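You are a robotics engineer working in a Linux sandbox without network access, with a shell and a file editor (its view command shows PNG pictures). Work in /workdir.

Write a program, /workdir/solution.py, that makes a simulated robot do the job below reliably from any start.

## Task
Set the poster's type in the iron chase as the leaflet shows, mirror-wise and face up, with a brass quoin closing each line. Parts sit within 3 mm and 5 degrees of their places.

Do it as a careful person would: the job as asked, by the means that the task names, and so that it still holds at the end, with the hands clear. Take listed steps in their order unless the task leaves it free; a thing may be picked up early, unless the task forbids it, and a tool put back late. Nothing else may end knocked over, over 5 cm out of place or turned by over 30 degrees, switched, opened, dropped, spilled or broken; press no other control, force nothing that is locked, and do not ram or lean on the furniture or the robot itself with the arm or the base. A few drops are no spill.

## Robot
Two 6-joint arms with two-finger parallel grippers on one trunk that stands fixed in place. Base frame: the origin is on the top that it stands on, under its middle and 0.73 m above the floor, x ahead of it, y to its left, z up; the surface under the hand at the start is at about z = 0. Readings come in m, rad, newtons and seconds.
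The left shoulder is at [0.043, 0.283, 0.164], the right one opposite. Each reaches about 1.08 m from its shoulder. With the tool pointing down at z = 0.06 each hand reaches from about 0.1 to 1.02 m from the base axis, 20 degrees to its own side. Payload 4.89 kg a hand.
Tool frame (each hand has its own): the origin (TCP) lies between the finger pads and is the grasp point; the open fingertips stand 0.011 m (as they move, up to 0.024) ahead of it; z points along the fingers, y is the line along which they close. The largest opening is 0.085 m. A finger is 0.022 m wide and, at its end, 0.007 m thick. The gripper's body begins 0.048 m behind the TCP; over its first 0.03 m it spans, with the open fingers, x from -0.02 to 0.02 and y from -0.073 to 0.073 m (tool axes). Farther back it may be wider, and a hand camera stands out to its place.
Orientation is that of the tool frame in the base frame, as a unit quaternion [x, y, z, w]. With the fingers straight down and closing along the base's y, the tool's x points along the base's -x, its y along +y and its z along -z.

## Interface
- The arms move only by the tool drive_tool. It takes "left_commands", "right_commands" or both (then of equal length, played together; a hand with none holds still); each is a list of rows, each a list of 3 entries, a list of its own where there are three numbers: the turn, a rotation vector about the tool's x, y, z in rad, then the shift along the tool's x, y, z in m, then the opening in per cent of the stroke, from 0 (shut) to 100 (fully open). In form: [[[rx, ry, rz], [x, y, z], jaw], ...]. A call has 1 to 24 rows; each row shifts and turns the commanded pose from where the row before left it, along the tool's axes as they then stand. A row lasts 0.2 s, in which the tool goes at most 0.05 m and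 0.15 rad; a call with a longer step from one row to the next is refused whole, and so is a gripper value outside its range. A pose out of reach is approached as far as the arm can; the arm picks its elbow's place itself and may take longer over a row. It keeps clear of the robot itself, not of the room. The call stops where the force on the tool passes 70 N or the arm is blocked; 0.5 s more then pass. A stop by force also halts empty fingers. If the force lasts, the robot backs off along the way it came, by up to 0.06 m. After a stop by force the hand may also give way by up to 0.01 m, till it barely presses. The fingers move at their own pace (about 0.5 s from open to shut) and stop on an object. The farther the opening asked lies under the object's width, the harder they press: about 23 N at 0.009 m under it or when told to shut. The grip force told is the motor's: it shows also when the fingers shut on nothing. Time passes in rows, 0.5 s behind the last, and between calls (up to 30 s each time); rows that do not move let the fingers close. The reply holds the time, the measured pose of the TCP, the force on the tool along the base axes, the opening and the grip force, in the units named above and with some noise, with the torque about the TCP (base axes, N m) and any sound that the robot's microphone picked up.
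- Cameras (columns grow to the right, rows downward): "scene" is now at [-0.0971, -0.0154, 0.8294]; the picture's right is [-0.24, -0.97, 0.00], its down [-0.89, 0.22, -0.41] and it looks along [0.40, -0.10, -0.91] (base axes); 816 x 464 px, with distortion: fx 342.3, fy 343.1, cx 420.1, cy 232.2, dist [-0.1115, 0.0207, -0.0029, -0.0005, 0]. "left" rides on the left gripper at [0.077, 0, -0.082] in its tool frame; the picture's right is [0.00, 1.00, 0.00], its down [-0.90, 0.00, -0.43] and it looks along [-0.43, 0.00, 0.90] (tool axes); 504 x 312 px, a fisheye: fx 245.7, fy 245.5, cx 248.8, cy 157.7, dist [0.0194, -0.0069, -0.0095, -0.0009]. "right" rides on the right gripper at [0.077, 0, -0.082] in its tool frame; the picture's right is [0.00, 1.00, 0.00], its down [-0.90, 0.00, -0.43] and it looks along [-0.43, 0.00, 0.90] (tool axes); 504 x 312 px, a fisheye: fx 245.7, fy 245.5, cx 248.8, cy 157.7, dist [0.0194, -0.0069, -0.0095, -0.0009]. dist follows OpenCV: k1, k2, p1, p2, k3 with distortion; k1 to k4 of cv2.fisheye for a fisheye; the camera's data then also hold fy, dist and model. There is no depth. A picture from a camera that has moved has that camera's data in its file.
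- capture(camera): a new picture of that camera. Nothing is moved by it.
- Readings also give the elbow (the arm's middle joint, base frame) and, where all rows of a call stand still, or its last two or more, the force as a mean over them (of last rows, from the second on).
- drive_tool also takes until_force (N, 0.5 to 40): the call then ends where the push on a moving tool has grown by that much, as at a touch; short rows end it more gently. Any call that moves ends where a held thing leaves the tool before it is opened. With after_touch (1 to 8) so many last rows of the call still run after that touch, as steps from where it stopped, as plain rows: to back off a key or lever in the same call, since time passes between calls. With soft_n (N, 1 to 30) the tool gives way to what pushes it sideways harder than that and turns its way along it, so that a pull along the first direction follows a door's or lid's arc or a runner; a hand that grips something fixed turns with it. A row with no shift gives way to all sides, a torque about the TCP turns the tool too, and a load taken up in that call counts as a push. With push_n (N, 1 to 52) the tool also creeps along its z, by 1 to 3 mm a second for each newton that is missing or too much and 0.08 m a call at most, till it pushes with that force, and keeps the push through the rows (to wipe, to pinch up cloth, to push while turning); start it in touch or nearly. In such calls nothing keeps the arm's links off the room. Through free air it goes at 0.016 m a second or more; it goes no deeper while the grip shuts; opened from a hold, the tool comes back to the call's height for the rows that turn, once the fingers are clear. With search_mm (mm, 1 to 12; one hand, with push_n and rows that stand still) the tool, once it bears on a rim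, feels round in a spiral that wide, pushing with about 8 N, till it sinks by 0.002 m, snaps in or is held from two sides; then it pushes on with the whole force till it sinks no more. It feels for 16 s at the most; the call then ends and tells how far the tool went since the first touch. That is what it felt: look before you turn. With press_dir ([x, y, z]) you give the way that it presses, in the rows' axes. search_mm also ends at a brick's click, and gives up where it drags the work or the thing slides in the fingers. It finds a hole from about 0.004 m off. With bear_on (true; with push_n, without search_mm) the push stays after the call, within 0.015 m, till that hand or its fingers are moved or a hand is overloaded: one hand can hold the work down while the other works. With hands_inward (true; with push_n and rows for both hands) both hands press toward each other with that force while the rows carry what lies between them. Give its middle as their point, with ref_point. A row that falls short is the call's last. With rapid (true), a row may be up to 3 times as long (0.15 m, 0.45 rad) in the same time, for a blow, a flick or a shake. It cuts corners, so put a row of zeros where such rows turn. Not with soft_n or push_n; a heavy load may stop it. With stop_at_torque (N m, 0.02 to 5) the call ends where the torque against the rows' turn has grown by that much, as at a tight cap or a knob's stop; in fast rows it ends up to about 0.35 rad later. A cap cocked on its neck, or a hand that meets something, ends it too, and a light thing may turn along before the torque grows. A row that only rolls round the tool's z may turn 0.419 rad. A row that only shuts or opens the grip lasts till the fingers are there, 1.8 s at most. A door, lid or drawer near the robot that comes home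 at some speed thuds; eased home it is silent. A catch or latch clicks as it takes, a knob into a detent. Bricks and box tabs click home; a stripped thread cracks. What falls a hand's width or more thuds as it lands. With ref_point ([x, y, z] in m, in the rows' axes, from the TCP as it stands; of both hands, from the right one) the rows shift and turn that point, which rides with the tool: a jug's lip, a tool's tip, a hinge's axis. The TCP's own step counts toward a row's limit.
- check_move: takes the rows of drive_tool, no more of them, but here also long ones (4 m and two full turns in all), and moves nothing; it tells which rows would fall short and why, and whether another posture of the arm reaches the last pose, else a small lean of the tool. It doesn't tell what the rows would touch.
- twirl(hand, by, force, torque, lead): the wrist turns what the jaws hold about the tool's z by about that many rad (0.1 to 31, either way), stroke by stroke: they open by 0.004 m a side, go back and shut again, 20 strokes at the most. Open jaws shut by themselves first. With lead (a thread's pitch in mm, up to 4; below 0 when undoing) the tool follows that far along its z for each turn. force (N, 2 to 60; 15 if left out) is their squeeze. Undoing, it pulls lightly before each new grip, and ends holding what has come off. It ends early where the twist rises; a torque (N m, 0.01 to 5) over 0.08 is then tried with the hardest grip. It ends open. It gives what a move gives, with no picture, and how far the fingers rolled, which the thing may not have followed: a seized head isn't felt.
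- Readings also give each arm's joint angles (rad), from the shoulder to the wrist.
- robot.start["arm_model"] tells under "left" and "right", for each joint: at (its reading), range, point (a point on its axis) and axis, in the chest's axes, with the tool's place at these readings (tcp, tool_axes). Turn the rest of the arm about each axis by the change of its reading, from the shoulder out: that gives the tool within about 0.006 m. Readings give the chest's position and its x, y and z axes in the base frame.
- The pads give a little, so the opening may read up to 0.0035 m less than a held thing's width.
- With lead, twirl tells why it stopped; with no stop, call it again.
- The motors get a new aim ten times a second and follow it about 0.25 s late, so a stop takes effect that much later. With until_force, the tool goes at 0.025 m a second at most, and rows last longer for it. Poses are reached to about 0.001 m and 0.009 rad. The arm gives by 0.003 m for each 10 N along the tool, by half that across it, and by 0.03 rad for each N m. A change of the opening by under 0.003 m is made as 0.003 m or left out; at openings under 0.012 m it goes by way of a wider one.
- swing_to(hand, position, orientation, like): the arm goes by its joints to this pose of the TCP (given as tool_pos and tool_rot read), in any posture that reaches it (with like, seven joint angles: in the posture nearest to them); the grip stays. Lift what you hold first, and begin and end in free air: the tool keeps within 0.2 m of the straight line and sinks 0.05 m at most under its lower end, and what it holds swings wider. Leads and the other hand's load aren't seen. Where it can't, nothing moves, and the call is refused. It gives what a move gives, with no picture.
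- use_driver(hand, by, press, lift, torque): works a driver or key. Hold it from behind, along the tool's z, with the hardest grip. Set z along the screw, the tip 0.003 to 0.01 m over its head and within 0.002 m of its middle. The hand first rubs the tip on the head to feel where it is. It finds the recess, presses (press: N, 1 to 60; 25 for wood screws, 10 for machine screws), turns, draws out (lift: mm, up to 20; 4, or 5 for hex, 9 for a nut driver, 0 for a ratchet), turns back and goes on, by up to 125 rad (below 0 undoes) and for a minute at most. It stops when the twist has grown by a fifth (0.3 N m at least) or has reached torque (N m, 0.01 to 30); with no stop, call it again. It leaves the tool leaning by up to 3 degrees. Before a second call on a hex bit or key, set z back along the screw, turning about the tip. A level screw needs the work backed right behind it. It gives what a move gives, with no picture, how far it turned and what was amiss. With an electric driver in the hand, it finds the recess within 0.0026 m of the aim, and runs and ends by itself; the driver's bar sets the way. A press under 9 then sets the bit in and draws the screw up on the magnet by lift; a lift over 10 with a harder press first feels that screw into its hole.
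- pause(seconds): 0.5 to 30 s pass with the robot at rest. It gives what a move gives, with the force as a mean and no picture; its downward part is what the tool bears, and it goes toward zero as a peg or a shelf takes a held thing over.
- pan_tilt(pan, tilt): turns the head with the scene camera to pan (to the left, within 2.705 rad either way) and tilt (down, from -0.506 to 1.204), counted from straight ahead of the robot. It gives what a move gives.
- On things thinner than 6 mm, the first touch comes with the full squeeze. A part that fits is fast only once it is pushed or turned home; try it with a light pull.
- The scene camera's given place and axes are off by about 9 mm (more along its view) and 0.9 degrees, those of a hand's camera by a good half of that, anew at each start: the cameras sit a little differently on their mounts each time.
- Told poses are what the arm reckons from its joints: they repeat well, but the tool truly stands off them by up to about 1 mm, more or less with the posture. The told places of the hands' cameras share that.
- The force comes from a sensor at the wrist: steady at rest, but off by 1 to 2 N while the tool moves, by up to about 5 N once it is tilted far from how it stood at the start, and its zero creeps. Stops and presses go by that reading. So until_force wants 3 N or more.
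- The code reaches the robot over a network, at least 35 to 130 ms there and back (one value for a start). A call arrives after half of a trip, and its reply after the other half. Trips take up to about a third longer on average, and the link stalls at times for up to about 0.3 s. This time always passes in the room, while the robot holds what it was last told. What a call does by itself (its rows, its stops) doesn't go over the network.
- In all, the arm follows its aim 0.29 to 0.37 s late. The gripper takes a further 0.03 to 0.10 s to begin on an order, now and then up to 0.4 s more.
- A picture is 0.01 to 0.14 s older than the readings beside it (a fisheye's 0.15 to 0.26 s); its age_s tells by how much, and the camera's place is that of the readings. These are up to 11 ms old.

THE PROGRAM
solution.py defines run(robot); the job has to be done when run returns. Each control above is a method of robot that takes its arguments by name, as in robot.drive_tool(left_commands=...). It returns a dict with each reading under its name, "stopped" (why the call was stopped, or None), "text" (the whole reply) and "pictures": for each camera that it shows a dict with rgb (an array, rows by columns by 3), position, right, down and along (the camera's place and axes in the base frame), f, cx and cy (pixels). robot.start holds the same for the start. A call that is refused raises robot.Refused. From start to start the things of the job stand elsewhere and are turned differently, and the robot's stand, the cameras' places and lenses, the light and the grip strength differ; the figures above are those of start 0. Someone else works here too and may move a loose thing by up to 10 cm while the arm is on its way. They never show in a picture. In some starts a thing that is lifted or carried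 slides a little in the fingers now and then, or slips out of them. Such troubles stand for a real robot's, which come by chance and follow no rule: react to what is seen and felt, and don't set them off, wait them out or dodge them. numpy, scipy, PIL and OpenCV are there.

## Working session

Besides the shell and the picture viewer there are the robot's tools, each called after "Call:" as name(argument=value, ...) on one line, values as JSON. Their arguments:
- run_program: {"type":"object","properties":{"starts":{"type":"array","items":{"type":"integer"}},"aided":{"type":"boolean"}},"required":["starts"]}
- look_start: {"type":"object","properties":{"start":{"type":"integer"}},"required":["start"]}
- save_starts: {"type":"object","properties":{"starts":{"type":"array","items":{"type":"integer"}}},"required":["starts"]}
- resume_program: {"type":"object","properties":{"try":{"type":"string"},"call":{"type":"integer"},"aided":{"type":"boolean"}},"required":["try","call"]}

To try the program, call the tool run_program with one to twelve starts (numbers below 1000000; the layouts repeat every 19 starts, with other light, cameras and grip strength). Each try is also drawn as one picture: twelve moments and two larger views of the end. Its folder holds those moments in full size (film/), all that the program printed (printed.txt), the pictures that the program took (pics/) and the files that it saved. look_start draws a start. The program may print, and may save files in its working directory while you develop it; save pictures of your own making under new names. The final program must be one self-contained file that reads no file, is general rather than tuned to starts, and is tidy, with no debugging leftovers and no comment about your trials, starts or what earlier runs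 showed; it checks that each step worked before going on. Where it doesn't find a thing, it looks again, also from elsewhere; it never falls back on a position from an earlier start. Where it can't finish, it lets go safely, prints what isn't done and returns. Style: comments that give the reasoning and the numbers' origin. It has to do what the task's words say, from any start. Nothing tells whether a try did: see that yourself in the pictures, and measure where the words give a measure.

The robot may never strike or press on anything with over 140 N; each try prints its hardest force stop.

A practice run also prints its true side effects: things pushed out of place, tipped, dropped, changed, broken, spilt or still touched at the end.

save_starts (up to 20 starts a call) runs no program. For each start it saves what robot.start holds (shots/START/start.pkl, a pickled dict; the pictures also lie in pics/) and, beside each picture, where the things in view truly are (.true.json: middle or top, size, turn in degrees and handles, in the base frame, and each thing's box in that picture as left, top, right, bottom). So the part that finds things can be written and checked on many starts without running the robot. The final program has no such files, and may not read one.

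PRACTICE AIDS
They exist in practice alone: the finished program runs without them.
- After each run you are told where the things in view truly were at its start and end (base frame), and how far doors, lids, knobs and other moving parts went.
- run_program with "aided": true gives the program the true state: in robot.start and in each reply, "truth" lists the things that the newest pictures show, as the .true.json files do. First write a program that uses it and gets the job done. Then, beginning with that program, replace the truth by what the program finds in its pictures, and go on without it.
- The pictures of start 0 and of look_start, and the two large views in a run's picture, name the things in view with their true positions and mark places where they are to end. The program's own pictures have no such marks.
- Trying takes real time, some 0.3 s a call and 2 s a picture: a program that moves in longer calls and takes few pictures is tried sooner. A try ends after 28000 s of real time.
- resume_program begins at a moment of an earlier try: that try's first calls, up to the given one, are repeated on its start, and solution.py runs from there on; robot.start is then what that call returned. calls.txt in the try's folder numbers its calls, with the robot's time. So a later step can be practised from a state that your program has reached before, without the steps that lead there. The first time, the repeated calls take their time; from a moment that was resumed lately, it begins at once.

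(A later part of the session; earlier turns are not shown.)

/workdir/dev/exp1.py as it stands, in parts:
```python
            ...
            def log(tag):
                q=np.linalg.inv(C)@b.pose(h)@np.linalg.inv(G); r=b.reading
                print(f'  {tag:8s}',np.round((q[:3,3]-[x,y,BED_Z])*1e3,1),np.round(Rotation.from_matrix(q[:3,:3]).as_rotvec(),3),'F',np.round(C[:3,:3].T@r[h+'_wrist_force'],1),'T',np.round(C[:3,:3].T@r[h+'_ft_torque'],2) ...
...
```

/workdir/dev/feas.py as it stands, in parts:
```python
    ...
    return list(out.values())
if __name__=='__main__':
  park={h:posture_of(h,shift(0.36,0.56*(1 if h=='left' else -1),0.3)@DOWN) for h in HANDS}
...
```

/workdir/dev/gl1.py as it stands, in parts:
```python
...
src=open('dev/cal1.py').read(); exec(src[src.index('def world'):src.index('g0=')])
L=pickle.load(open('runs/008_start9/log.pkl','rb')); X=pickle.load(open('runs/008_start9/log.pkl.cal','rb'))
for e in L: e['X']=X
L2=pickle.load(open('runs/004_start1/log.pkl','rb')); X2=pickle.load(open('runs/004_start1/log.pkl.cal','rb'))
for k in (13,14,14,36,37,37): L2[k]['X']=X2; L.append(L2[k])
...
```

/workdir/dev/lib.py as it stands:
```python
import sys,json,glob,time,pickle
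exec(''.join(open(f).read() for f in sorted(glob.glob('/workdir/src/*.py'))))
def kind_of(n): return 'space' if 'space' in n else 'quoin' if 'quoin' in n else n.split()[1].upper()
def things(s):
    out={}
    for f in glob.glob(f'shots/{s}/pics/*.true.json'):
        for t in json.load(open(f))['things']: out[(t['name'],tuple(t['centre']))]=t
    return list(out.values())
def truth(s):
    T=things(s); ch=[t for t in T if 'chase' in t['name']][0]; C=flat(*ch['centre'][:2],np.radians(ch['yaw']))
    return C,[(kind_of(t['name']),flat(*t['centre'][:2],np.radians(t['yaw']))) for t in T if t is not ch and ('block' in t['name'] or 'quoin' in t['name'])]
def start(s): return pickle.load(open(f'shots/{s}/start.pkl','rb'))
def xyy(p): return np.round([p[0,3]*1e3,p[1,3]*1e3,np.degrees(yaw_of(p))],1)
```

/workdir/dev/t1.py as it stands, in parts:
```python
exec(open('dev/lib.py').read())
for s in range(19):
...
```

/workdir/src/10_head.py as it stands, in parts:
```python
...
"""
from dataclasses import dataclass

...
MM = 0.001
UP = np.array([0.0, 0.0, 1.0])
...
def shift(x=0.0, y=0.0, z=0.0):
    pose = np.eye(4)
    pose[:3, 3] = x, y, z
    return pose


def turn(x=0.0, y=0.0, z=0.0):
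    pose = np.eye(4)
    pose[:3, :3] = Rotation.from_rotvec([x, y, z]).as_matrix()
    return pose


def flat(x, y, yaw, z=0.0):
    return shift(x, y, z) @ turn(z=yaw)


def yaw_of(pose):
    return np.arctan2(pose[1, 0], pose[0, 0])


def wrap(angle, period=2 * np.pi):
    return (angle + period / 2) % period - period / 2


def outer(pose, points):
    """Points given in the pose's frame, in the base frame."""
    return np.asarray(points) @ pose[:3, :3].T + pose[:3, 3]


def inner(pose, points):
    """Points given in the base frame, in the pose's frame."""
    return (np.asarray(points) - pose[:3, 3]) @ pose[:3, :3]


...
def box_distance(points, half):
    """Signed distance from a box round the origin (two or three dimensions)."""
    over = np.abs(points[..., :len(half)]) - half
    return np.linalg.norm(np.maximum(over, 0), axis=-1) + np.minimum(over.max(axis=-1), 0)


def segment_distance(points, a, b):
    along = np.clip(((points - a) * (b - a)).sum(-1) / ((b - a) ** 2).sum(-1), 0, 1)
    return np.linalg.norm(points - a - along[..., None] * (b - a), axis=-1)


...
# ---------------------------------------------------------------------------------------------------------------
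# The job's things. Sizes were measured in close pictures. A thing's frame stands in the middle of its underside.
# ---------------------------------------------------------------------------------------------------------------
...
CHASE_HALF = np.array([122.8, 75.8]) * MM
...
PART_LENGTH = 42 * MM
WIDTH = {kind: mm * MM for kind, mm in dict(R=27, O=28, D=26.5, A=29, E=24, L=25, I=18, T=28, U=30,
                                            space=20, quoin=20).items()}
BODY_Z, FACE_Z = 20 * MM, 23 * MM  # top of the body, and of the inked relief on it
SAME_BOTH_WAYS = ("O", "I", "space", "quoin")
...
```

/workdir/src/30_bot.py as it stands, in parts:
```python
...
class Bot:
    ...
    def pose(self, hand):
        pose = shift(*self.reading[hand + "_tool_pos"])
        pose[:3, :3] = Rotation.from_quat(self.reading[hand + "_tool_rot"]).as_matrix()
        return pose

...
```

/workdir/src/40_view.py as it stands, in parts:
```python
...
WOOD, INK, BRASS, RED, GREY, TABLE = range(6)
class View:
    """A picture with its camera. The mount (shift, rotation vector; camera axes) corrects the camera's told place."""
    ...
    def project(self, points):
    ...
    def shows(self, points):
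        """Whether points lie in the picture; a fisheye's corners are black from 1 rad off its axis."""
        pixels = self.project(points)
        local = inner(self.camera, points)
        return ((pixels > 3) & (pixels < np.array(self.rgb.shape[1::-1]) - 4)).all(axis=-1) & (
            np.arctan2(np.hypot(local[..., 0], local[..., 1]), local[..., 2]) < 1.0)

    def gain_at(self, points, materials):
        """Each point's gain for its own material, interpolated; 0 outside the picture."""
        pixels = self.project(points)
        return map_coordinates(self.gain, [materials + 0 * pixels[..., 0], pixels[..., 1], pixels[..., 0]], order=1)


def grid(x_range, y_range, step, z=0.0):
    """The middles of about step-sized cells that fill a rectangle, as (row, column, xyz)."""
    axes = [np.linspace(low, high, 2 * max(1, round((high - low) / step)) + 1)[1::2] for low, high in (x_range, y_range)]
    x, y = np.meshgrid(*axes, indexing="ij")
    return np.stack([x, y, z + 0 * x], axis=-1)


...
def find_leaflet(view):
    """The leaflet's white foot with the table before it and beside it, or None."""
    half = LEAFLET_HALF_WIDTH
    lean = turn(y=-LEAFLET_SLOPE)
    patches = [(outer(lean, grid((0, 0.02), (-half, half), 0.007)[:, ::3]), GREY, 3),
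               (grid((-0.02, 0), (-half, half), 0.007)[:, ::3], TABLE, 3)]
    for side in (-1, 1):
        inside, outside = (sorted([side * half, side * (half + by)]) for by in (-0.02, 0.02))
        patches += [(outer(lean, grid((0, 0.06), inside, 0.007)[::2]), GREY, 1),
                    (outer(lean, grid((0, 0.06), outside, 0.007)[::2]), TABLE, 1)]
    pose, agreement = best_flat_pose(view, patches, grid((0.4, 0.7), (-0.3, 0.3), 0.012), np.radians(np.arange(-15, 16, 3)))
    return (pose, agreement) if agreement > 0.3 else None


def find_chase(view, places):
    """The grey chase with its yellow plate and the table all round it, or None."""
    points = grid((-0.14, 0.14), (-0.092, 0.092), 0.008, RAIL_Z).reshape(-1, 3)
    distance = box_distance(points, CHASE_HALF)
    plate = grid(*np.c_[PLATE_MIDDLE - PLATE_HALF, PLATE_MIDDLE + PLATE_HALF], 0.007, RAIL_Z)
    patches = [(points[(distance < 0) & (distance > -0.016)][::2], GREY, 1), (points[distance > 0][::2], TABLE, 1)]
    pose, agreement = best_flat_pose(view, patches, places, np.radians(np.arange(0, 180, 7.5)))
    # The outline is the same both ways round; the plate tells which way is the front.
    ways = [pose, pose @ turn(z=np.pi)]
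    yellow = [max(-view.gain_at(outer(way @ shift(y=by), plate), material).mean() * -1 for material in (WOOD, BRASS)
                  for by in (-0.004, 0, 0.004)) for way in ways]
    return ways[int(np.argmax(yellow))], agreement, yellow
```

```bash
cd /workdir; python3 - <<'E'
import re
s=open('src/40_view.py').read()
s=s.replace('''    return (pose, agreement) if agreement > 0.3 else None''','''    return pose if agreement > 0.45 else None  # a clear view gives 0.6 to 0.7''')
a=s.index('    # The outline is the same both ways round')
s=s[:a]+'''    # The outline is the same both ways round; the plate tells which way is the front.
    ways = [pose, pose @ turn(z=np.pi)]
    greys = [view.gain_at(outer(way, plate), BRASS).mean() for way in ways]
    return ways[int(np.argmax(greys))] if agreement > 0.45 and abs(greys[0] - greys[1]) > 0.3 else None
'''
open('src/40_view.py','w').write(s)
E
cat > src/50_parts.py <<'E'


# ---------------------------------------------------------------------------------------------------------------
# Seeing: the parts
# ---------------------------------------------------------------------------------------------------------------

def arc(x, y, radius, first, last):
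    return [(x + radius * np.cos(a), y + radius * np.sin(a)) for a in np.radians(np.linspace(first, last, 7))]


# The middle lines of the letters as they lie on the blocks (so mirrored), in mm. Strokes are 5.7 mm wide and are
# cut off square 2 mm inside a block's sides and 2.5 mm inside its ends.
STROKES = dict(
    R=[[(8.65, -22), (8.65, 22)], [(14, 15.65), *arc(0.5, 6.5, 9.15, 90, 270), (8.65, -2.65)], [(-1, -4), (-9.6, -22)]],
    O=[[*arc(0, 6.5, 9.15, 0, 180), *arc(0, -6.5, 9.15, 180, 360), (9.15, 6.5)]],
    D=[[(8.4, -22), (8.4, 22)], [(14, 15.65), *arc(0, 7.25, 8.4, 90, 180), *arc(0, -7.25, 8.4, 180, 270), (14, -15.65)]],
    A=[[(-10.1, -22), (-0.4, 22)], [(10.1, -22), (0.4, 22)], [(-6, -7.95), (6, -7.95)]],
    E=[[(7.15, -22), (7.15, 22)], [(-14, 15.65), (14, 15.65)], [(-14, -15.65), (14, -15.65)], [(-3.5, 0), (7, 0)]],
    L=[[(7.65, -22), (7.65, 22)], [(-14, -15.65), (14, -15.65)]],
    I=[[(0, -22), (0, 22)]],
    T=[[(0, -22), (0, 15)], [(-14, 15.65), (14, 15.65)]],
    U=[[(10.15, 22), *arc(0, -5.5, 10.15, 360, 180), (-10.15, 22)]])
PLAIN = dict(space=(RED, 19 * MM), quoin=(BRASS, 20 * MM))  # material and height of the parts without a letter


def half_size(kind):
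    return np.array([WIDTH[kind], PART_LENGTH, PLAIN[kind][1] if kind in PLAIN else FACE_Z]) / 2


@dataclass(eq=False)
class Part:
    kind: str
    pose: np.ndarray
    match: float = 0.0  # mean gain over its surface in the picture that showed it

    def distance(self, points):
        half = half_size(self.kind)
        return box_distance(inner(self.pose, points) - half[2] * UP, half)

    def corners(self):
        half = half_size(self.kind)
        return outer(self.pose, np.array(list(product((-1, 1), (-1, 1), (0, 2)))) * half)

    def middle(self):
        return outer(self.pose, half_size(self.kind)[2] * UP)


@cache
def surface(kind, step):
    """Sample points over a part's six faces, with their outward normals (as long as their area) and materials."""
    x, y, z = half_size(kind)
    body = 2 * z if kind in PLAIN else BODY_Z
    faces = [(grid((-x, x), (-y, y), step, 2 * z), UP, 4 * x * y), (grid((-x, x), (-y, y), step), -UP, 4 * x * y)]
    for side in (-1, 1):
        faces += [(grid((-y, y), (0, body), 1.5 * step, side * x)[..., [2, 0, 1]], (side, 0, 0), 2 * y * body),
                  (grid((-x, x), (0, body), 1.5 * step, side * y)[..., [0, 2, 1]], (0, side, 0), 2 * x * body)]
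    points = np.vstack([p.reshape(-1, 3) for p, _, _ in faces])
    normals = np.vstack([np.tile(np.multiply(n, area * 3 / p.size), (p.size // 3, 1)) for p, n, area in faces])
    materials = np.full(len(points), PLAIN[kind][0] if kind in PLAIN else WOOD)
    for line in STROKES.get(kind, ()):
        line = np.array(line) * MM
        on_stroke = segment_distance(points[:, None, :2], line[:-1], line[1:]).min(axis=1) < 2.85 * MM
        materials[on_stroke & (normals[:, 2] > 0) & (box_distance(points, (x - 2 * MM, y - 2.5 * MM)) < 0)] = INK
    return points, normals, materials


def facing(view, part, step):
    """The part's sample points that face the camera (its own frame), their materials and their areas as seen."""
    points, normals, materials = surface(part.kind, step)
    sight = inner(part.pose, view.eye) - 0.02 * UP
    areas = normals @ sight / np.linalg.norm(sight)
    if part.kind not in PLAIN and sight[2] > 0:
        # The wood round a letter lies lower than the ink, so at the far rim the line of sight passes the block by.
        on_wood = points - sight / sight[2] * (FACE_Z - BODY_Z)
        areas[(normals[:, 2] > 0) & (materials == WOOD) & (box_distance(on_wood, half_size(part.kind)[:2]) > 0)] = 0
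    seen = areas > 0
    return points[seen], materials[seen], areas[seen]


def refine(view, part, moves):
    """Moves a part (moves: pose of three numbers -> its pose) till it explains the picture best; returns how much."""
    points, materials, areas = facing(view, part, 1.2 * MM)
    fit = minimize(lambda p: -view.gain_at(outer(moves(*p), points), materials) @ areas / MM ** 2, np.zeros(3),
                   method="Nelder-Mead",
                   options=dict(initial_simplex=np.vstack([np.zeros(3), np.diag([2 * MM, 2 * MM, 0.08])]), xatol=2e-4, fatol=1))
    part.pose, part.match = moves(*fit.x), -fit.fun * MM ** 2 / areas.sum()
    return -fit.fun


def identify(view, spot, kinds=WIDTH):
    """The upright part within 15 mm of a spot (of its underside) that explains the picture best."""
    middle = spot + 0.012 * UP
    offsets = grid((-0.015, 0.015), (-0.015, 0.015), 2.7 * MM).reshape(-1, 3)
    # So near the spot, shifting a part only shifts its picture, which makes trying many places cheap.
    _, rows, columns = view.gain.shape
    strides = np.rint(view.project(middle + offsets) - view.project(middle)).astype(int) @ (1, columns)
    trials = []
    for kind in kinds:
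        for yaw in np.radians(np.arange(0, 180 if kind in SAME_BOTH_WAYS else 360, 10)):
            part = Part(kind, shift(*spot) @ turn(z=yaw))
            points, materials, areas = facing(view, part, 3 * MM)
            index = np.rint(view.project(outer(part.pose, points))).astype(int) @ (1, columns) + materials * rows * columns
            scores = view.gain.take(strides[:, None] + index, mode="clip") @ areas.astype(np.float32)
            part.pose = shift(*offsets[scores.argmax()]) @ part.pose
            trials.append((scores.max(), part))
    rivals = []
    for _, part in sorted(trials, key=lambda trial: -trial[0]):
        if all(part.kind != r.kind or abs(wrap(yaw_of(part.pose) - yaw_of(r.pose))) > 0.5 for r in rivals):
            rivals.append(part)
            if len(rivals) == 5:
                break
    scores = [refine(view, part, lambda x, y, yaw, pose=part.pose: pose @ flat(x, y, yaw)) for part in rivals]
    best = rivals[int(np.argmax(scores))]
    best.lead = max(scores) - sorted(scores)[-2]
    return best


def find_parts(view, spots):
    """The parts that stand at any of the spots (a grid on the table, NaN where not to look), most striking first."""
    warm = view.gain[[WOOD, BRASS, RED]].max(axis=0).clip(0)
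    pixels = np.nan_to_num(view.project(spots + 0.012 * UP), nan=-9).astype(np.float32)
    gain, tried, parts = view.gain.copy(), np.zeros(spots.shape[:2], bool), []
    for _ in range(40):
        promise = cv2.GaussianBlur(cv2.remap(warm, pixels, None, cv2.INTER_LINEAR), (0, 0), 3) * ~tried
        if promise.max() < 0.12:
            break
        spot = spots[np.unravel_index(promise.argmax(), promise.shape)]
        if np.isnan(spot[0]):
            tried[np.unravel_index(promise.argmax(), promise.shape)] = True
            continue
        tried |= np.linalg.norm(spots - spot, axis=-1) < 0.015
        part = identify(view, spot)
        parts.append(part)
        # What this part explains is taken out of the picture, so that a neighbour is not fitted to it as well.
        outline = cv2.convexHull(np.rint(view.project(part.corners())).astype(np.int32))
        for layer in (warm, *view.gain[:GREY]):
            cv2.fillConvexPoly(layer, outline, 0)
    view.gain = gain
    return parts
E
sed -i 's/^from dataclasses import dataclass/from dataclasses import dataclass\nfrom functools import cache\nfrom itertools import product/' src/10_head.py
cat > dev/t2.py <<'E'
exec(open('dev/lib.py').read())
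def draw(v,parts,scale=2):
    im=cv2.resize(v.rgb.astype(np.uint8)[...,::-1],None,fx=scale,fy=scale,interpolation=cv2.INTER_CUBIC)
    for p in parts:
        c=(v.project(p.corners())+.5)*scale-.5
        cv2.polylines(im,[np.rint(c[[1,3,7,5]]).astype(np.int32)],True,(255,255,0),1)
        u=v.project(outer(p.pose,[(0,.021,.023),(0,.035,.023)]))*scale
        cv2.line(im,*[tuple(map(int,a)) for a in u],(0,0,255),1)
        cv2.putText(im,f'{p.kind[:2]} {p.match:.2f}',tuple(map(int,u[1])),0,.45,(255,255,255),1)
    return im
def spots_for(v,C,L):
    g=grid((-0.08,0.7),(-0.62,0.62),0.004)
    ok=v.shows(g+0.012*UP)&(box_distance(inner(C,g),CHASE_HALF)>0.008)&(np.linalg.norm(g-v.eye,axis=-1)<0.5)
    q=inner(L,g); ok&=~((q[...,0]>-0.005)&(np.abs(q[...,1])<0.22))
    ok&=np.linalg.norm((g-v.eye)[...,:2],axis=-1)<1.3*v.eye[2]
    g[~ok]=np.nan; return g
if __name__=='__main__':
  ims=[]
  for s,run,idx in ((9,'008_start9',(0,2,4,7,8,28,30,36,37)),(1,'004_start1',(0,3,23,26))):
    L=pickle.load(open(f'runs/{run}/log.pkl','rb')); x=pickle.load(open(f'runs/{run}/log.pkl.cal','rb'))
    C,P=truth(s); Lf=find_leaflet(View(start(s)['pictures']['scene']))
    for i in idx:
        e=L[i]; v=View(e['pic'],x[:6] if e['hand']=='left' else x[6:12]); t=time.time()
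        F=find_parts(v,spots_for(v,C,Lf)); print(s,i,round(time.time()-t,1))
        for p in F:
            k,T=min(P,key=lambda a:np.linalg.norm(a[1][:3,3]-p.pose[:3,3])); d=xyy(np.linalg.inv(T)@p.pose)
            if k in SAME_BOTH_WAYS: d[2]=wrap(d[2],180)
            print('   ',p.kind,k,d,round(p.match,2),round(p.lead), '' if k==p.kind and abs(d).max()<4 else '<<<<')
        ims.append(draw(v,F))
  cv2.imwrite('v/d.png',np.vstack([np.hstack([ims[a],ims[b]]) for a,b in((0,1),(3,4),(9,11))]))
E
python3 dev/t2.py
```

```text
9 0 1.5
    L A [  -4.6    0.2 -177.1] 0.63 24 <<<<
    L R [ 0.7 -0.1  3. ] 0.63 44 <<<<
    L U [ 0.4 -1.4 -2.2] 0.67 20 <<<<
    T T [-1.  -0.3  1. ] 0.56 109 
    L R [ -2.    0.8 178.3] 0.58 9 <<<<
    I I [-2.2  2.2  2.1] 0.65 83 
    quoin quoin [ -1.9  -3.4 -27. ] 0.54 3 <<<<
    D D [-2.  -0.5 -1.3] 0.48 21 
    L E [ 1.3 -0.1 -0. ] 0.48 19 <<<<
    quoin R [-55.7  70.7 125. ] 0.51 13 <<<<
    R O [ 1.7 -2.2  3.4] 0.43 7 <<<<
    A A [ 0.2  0.2 -0.1] 0.39 103 
    D D [0.1 0.3 1.4] 0.32 25 
9 2 0.8
    L E [ 1.2 -0.7  3.1] 0.62 25 <<<<
    L R [ -2.3   0.7 177. ] 0.6 1 <<<<
    L A [   0.8    1.4 -178.9] 0.4 51 <<<<
    A A [-0.5 -0.2  0.2] 0.51 140 
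    E E [-0.3  0.1  2.1] 0.43 85 
    L U [-3.2 -2.6  4.2] 0.28 22 <<<<
    D D [-0.2  0.6  1.9] 0.24 24 
9 4 1.5
    L E [ 1.3 -0.4  2.5] 0.63 53 <<<<
    T T [-0.2 -0.  -0.9] 0.61 78 
    U U [-0.7 -0.8 -2. ] 0.62 20 
    L R [ -2.5   1.1 178.6] 0.66 16 <<<<
    L R [ 0.7 -1.1  3.4] 0.63 48 <<<<
    quoin R [-58.3  67.6 116.4] 0.5 4 <<<<
    I I [-1.4  2.2  2. ] 0.68 61 
    L D [-0.5  0.2  1.9] 0.53 18 <<<<
    I A [-1.4 -5.1 39.6] 0.4 38 <<<<
    quoin quoin [-4.2 -4.  -8.8] 0.6 95 <<<<
    D D [0.1 0.1 0.3] 0.61 45 
    I A [4.5 0.2 0.6] 0.46 68 <<<<
    L O [ 0.8 -0.9 -1.1] 0.54 14 <<<<
9 7 0.5
    L E [ 1.3  1.9 -3.2] 0.63 5 <<<<
    quoin R [-57.1  70.6 121.3] 0.57 9 <<<<
    D D [-0.5 -0.7  2.1] 0.46 41 
    R R [0.2 0.1 0.1] 0.66 171 
9 8 0.4
    R R [ 0.6  0.5 -0.3] 0.62 127 
    quoin R [-59.   70.7 125.6] 0.39 61 <<<<
    I D [-8.  -0.5 -3.7] 0.35 10 <<<<
9 28 1.5
    L A [ -4.2   0.4 178.7] 0.46 9 <<<<
    T T [-0.7 -0.4  1.1] 0.58 103 
    L R [ 0.5 -0.9  3.8] 0.64 46 <<<<
    U U [-1.1 -1.2 -1.5] 0.57 5 
    L R [ -2.1   1.  177.4] 0.57 3 <<<<
    I I [-1.7  2.4  2.1] 0.64 95 
    D D [-1.4 -0.2  1.6] 0.47 10 
    quoin quoin [-2.7  2.4  2. ] 0.65 133 
    quoin R [-55.4  70.9 127.4] 0.53 19 <<<<
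    L E [ 1.2 -0.   0.2] 0.42 6 <<<<
    D O [ 1.3 -1.8  4.9] 0.4 10 <<<<
    I A [ 5.1 -0.3  4.2] 0.45 26 <<<<
    D D [0.1 0.2 1. ] 0.34 24 
9 30 0.8
    T T [0.5 0.2 0.1] 0.54 73 
    quoin R [-55.4  70.3 125.3] 0.54 0 <<<<
    A A [-0.5 -0.2  0.9] 0.28 102 
    E E [0.9 1.  3.7] 0.39 81 
    D D [-0.6  0.3  0.9] 0.44 35 
    I U [  3.8  -0.5 177.9] 0.44 11 <<<<
    I E [  2.5  -1.4 -14.3] -0.13 83 <<<<
9 36 0.6
    E E [-0.7  1.1 -0.1] 0.58 126 
    A A [ 0.1 -0.1 -0.3] 0.56 128 
    D D [ 0.1 -0.7 -0.1] 0.68 66 
    U U [-1.1 -0.3  1.6] 0.51 30 
    I R [ -1.8   1.6 169.4] 0.61 6 <<<<
9 37 0.4
    I E [   4.2   -0.4 -122.2] 0.35 43 <<<<
    D D [-0.6  0.4  0.4] 0.52 62 
    I A [ -4.5   1.5 -10.7] 0.49 102 <<<<
1 0 1.2
    L E [-0.4  0.  -3.5] 0.58 48 <<<<
    L D [ -0.5   1.2 177.9] 0.62 74 <<<<
    L L [-0.3 -1.6  0.5] 0.6 113 
    I I [ 1.5 -0.4 -4.7] 0.53 16 <<<<
    space space [-1.7 -4.5  8.6] 0.49 73 <<<<
    L E [-1.4 -0.8 -6.5] 0.54 44 <<<<
    L D [0.9 0.5 1.8] 0.66 6 <<<<
    quoin quoin [-3.  -2.8  6. ] 0.51 39 <<<<
    D O [-0.8  1.2 -2.8] 0.45 13 <<<<
    A A [-0.3 -1.8 -1.4] 0.54 153 
    R R [ 1.  -0.3 -0.9] 0.41 38 
1 3 1.5
    L O [-2.3 -1.1  4.3] 0.58 69 <<<<
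    L D [  -1.3   -0.3 -178.1] 0.59 44 <<<<
    L D [1.5 0.1 1.7] 0.61 59 <<<<
    L L [-0.4 -1.1 -1.3] 0.68 121 
    A A [ 0.9 -2.2  1.6] 0.58 68 
    I I [-0.4  1.2  0.8] 0.49 70 
    quoin quoin [-4.2  3.7  6.8] 0.46 73 <<<<
    space space [-3.3 -4.3 12.3] 0.5 29 <<<<
    E E [ -11.3    3.8 -122.5] 0.61 108 <<<<
    I E [-5.3 -2.5 -0.5] 0.34 34 <<<<
    quoin E [-119.   -22.4 -133.8] 0.24 46 <<<<
    I R [-3.7 -0.6  2.3] 0.43 30 <<<<
1 23 1.2
    L E [ 0.9 -0.7 -2.8] 0.48 43 <<<<
    L D [-1.000e-01  1.300e+00  1.781e+02] 0.61 79 <<<<
    I I [ 1.8 -1.  -4.3] 0.59 15 <<<<
    L L [-0.6 -1.8  1. ] 0.63 122 
    space space [-3.1 -1.8  6.2] 0.49 50 <<<<
    D O [ 0.4  1.1 -2.4] 0.47 7 <<<<
    quoin quoin [-2.1 -2.4  5. ] 0.57 24 <<<<
    L D [2.  0.2 0.9] 0.67 17 <<<<
    L E [ 0.1 -1.  -0.7] 0.58 162 <<<<
    A A [ 0.1 -1.7 -2.1] 0.53 101 
    E R [   1.3   -1.  -173.9] 0.44 10 <<<<
1 26 1.3
    L O [-0.8  0.2  3.2] 0.58 47 <<<<
    L D [ 1.2 -0.7  0.7] 0.64 41 <<<<
    L D [-1.000e-01  6.000e-01 -1.779e+02] 0.59 54 <<<<
    L L [-0.3 -1.4 -1.3] 0.7 122 
    I I [0.5 1.3 1.8] 0.56 43 
    A A [ 0.7 -1.9  1.9] 0.58 59 
    quoin quoin [-5.3  5.3  9.6] 0.45 28 <<<<
    space space [-4.2  0.5 16.4] 0.47 49 <<<<
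    L E [  -9.6    3.4 -117.2] 0.54 153 <<<<
    quoin E [-110.5  -26.6   53.9] 0.2 18 <<<<
    D E [12.5 -0.3 84.1] 0.15 24 <<<<
    R R [ 0.8 -0.   2. ] 0.35 73 
```

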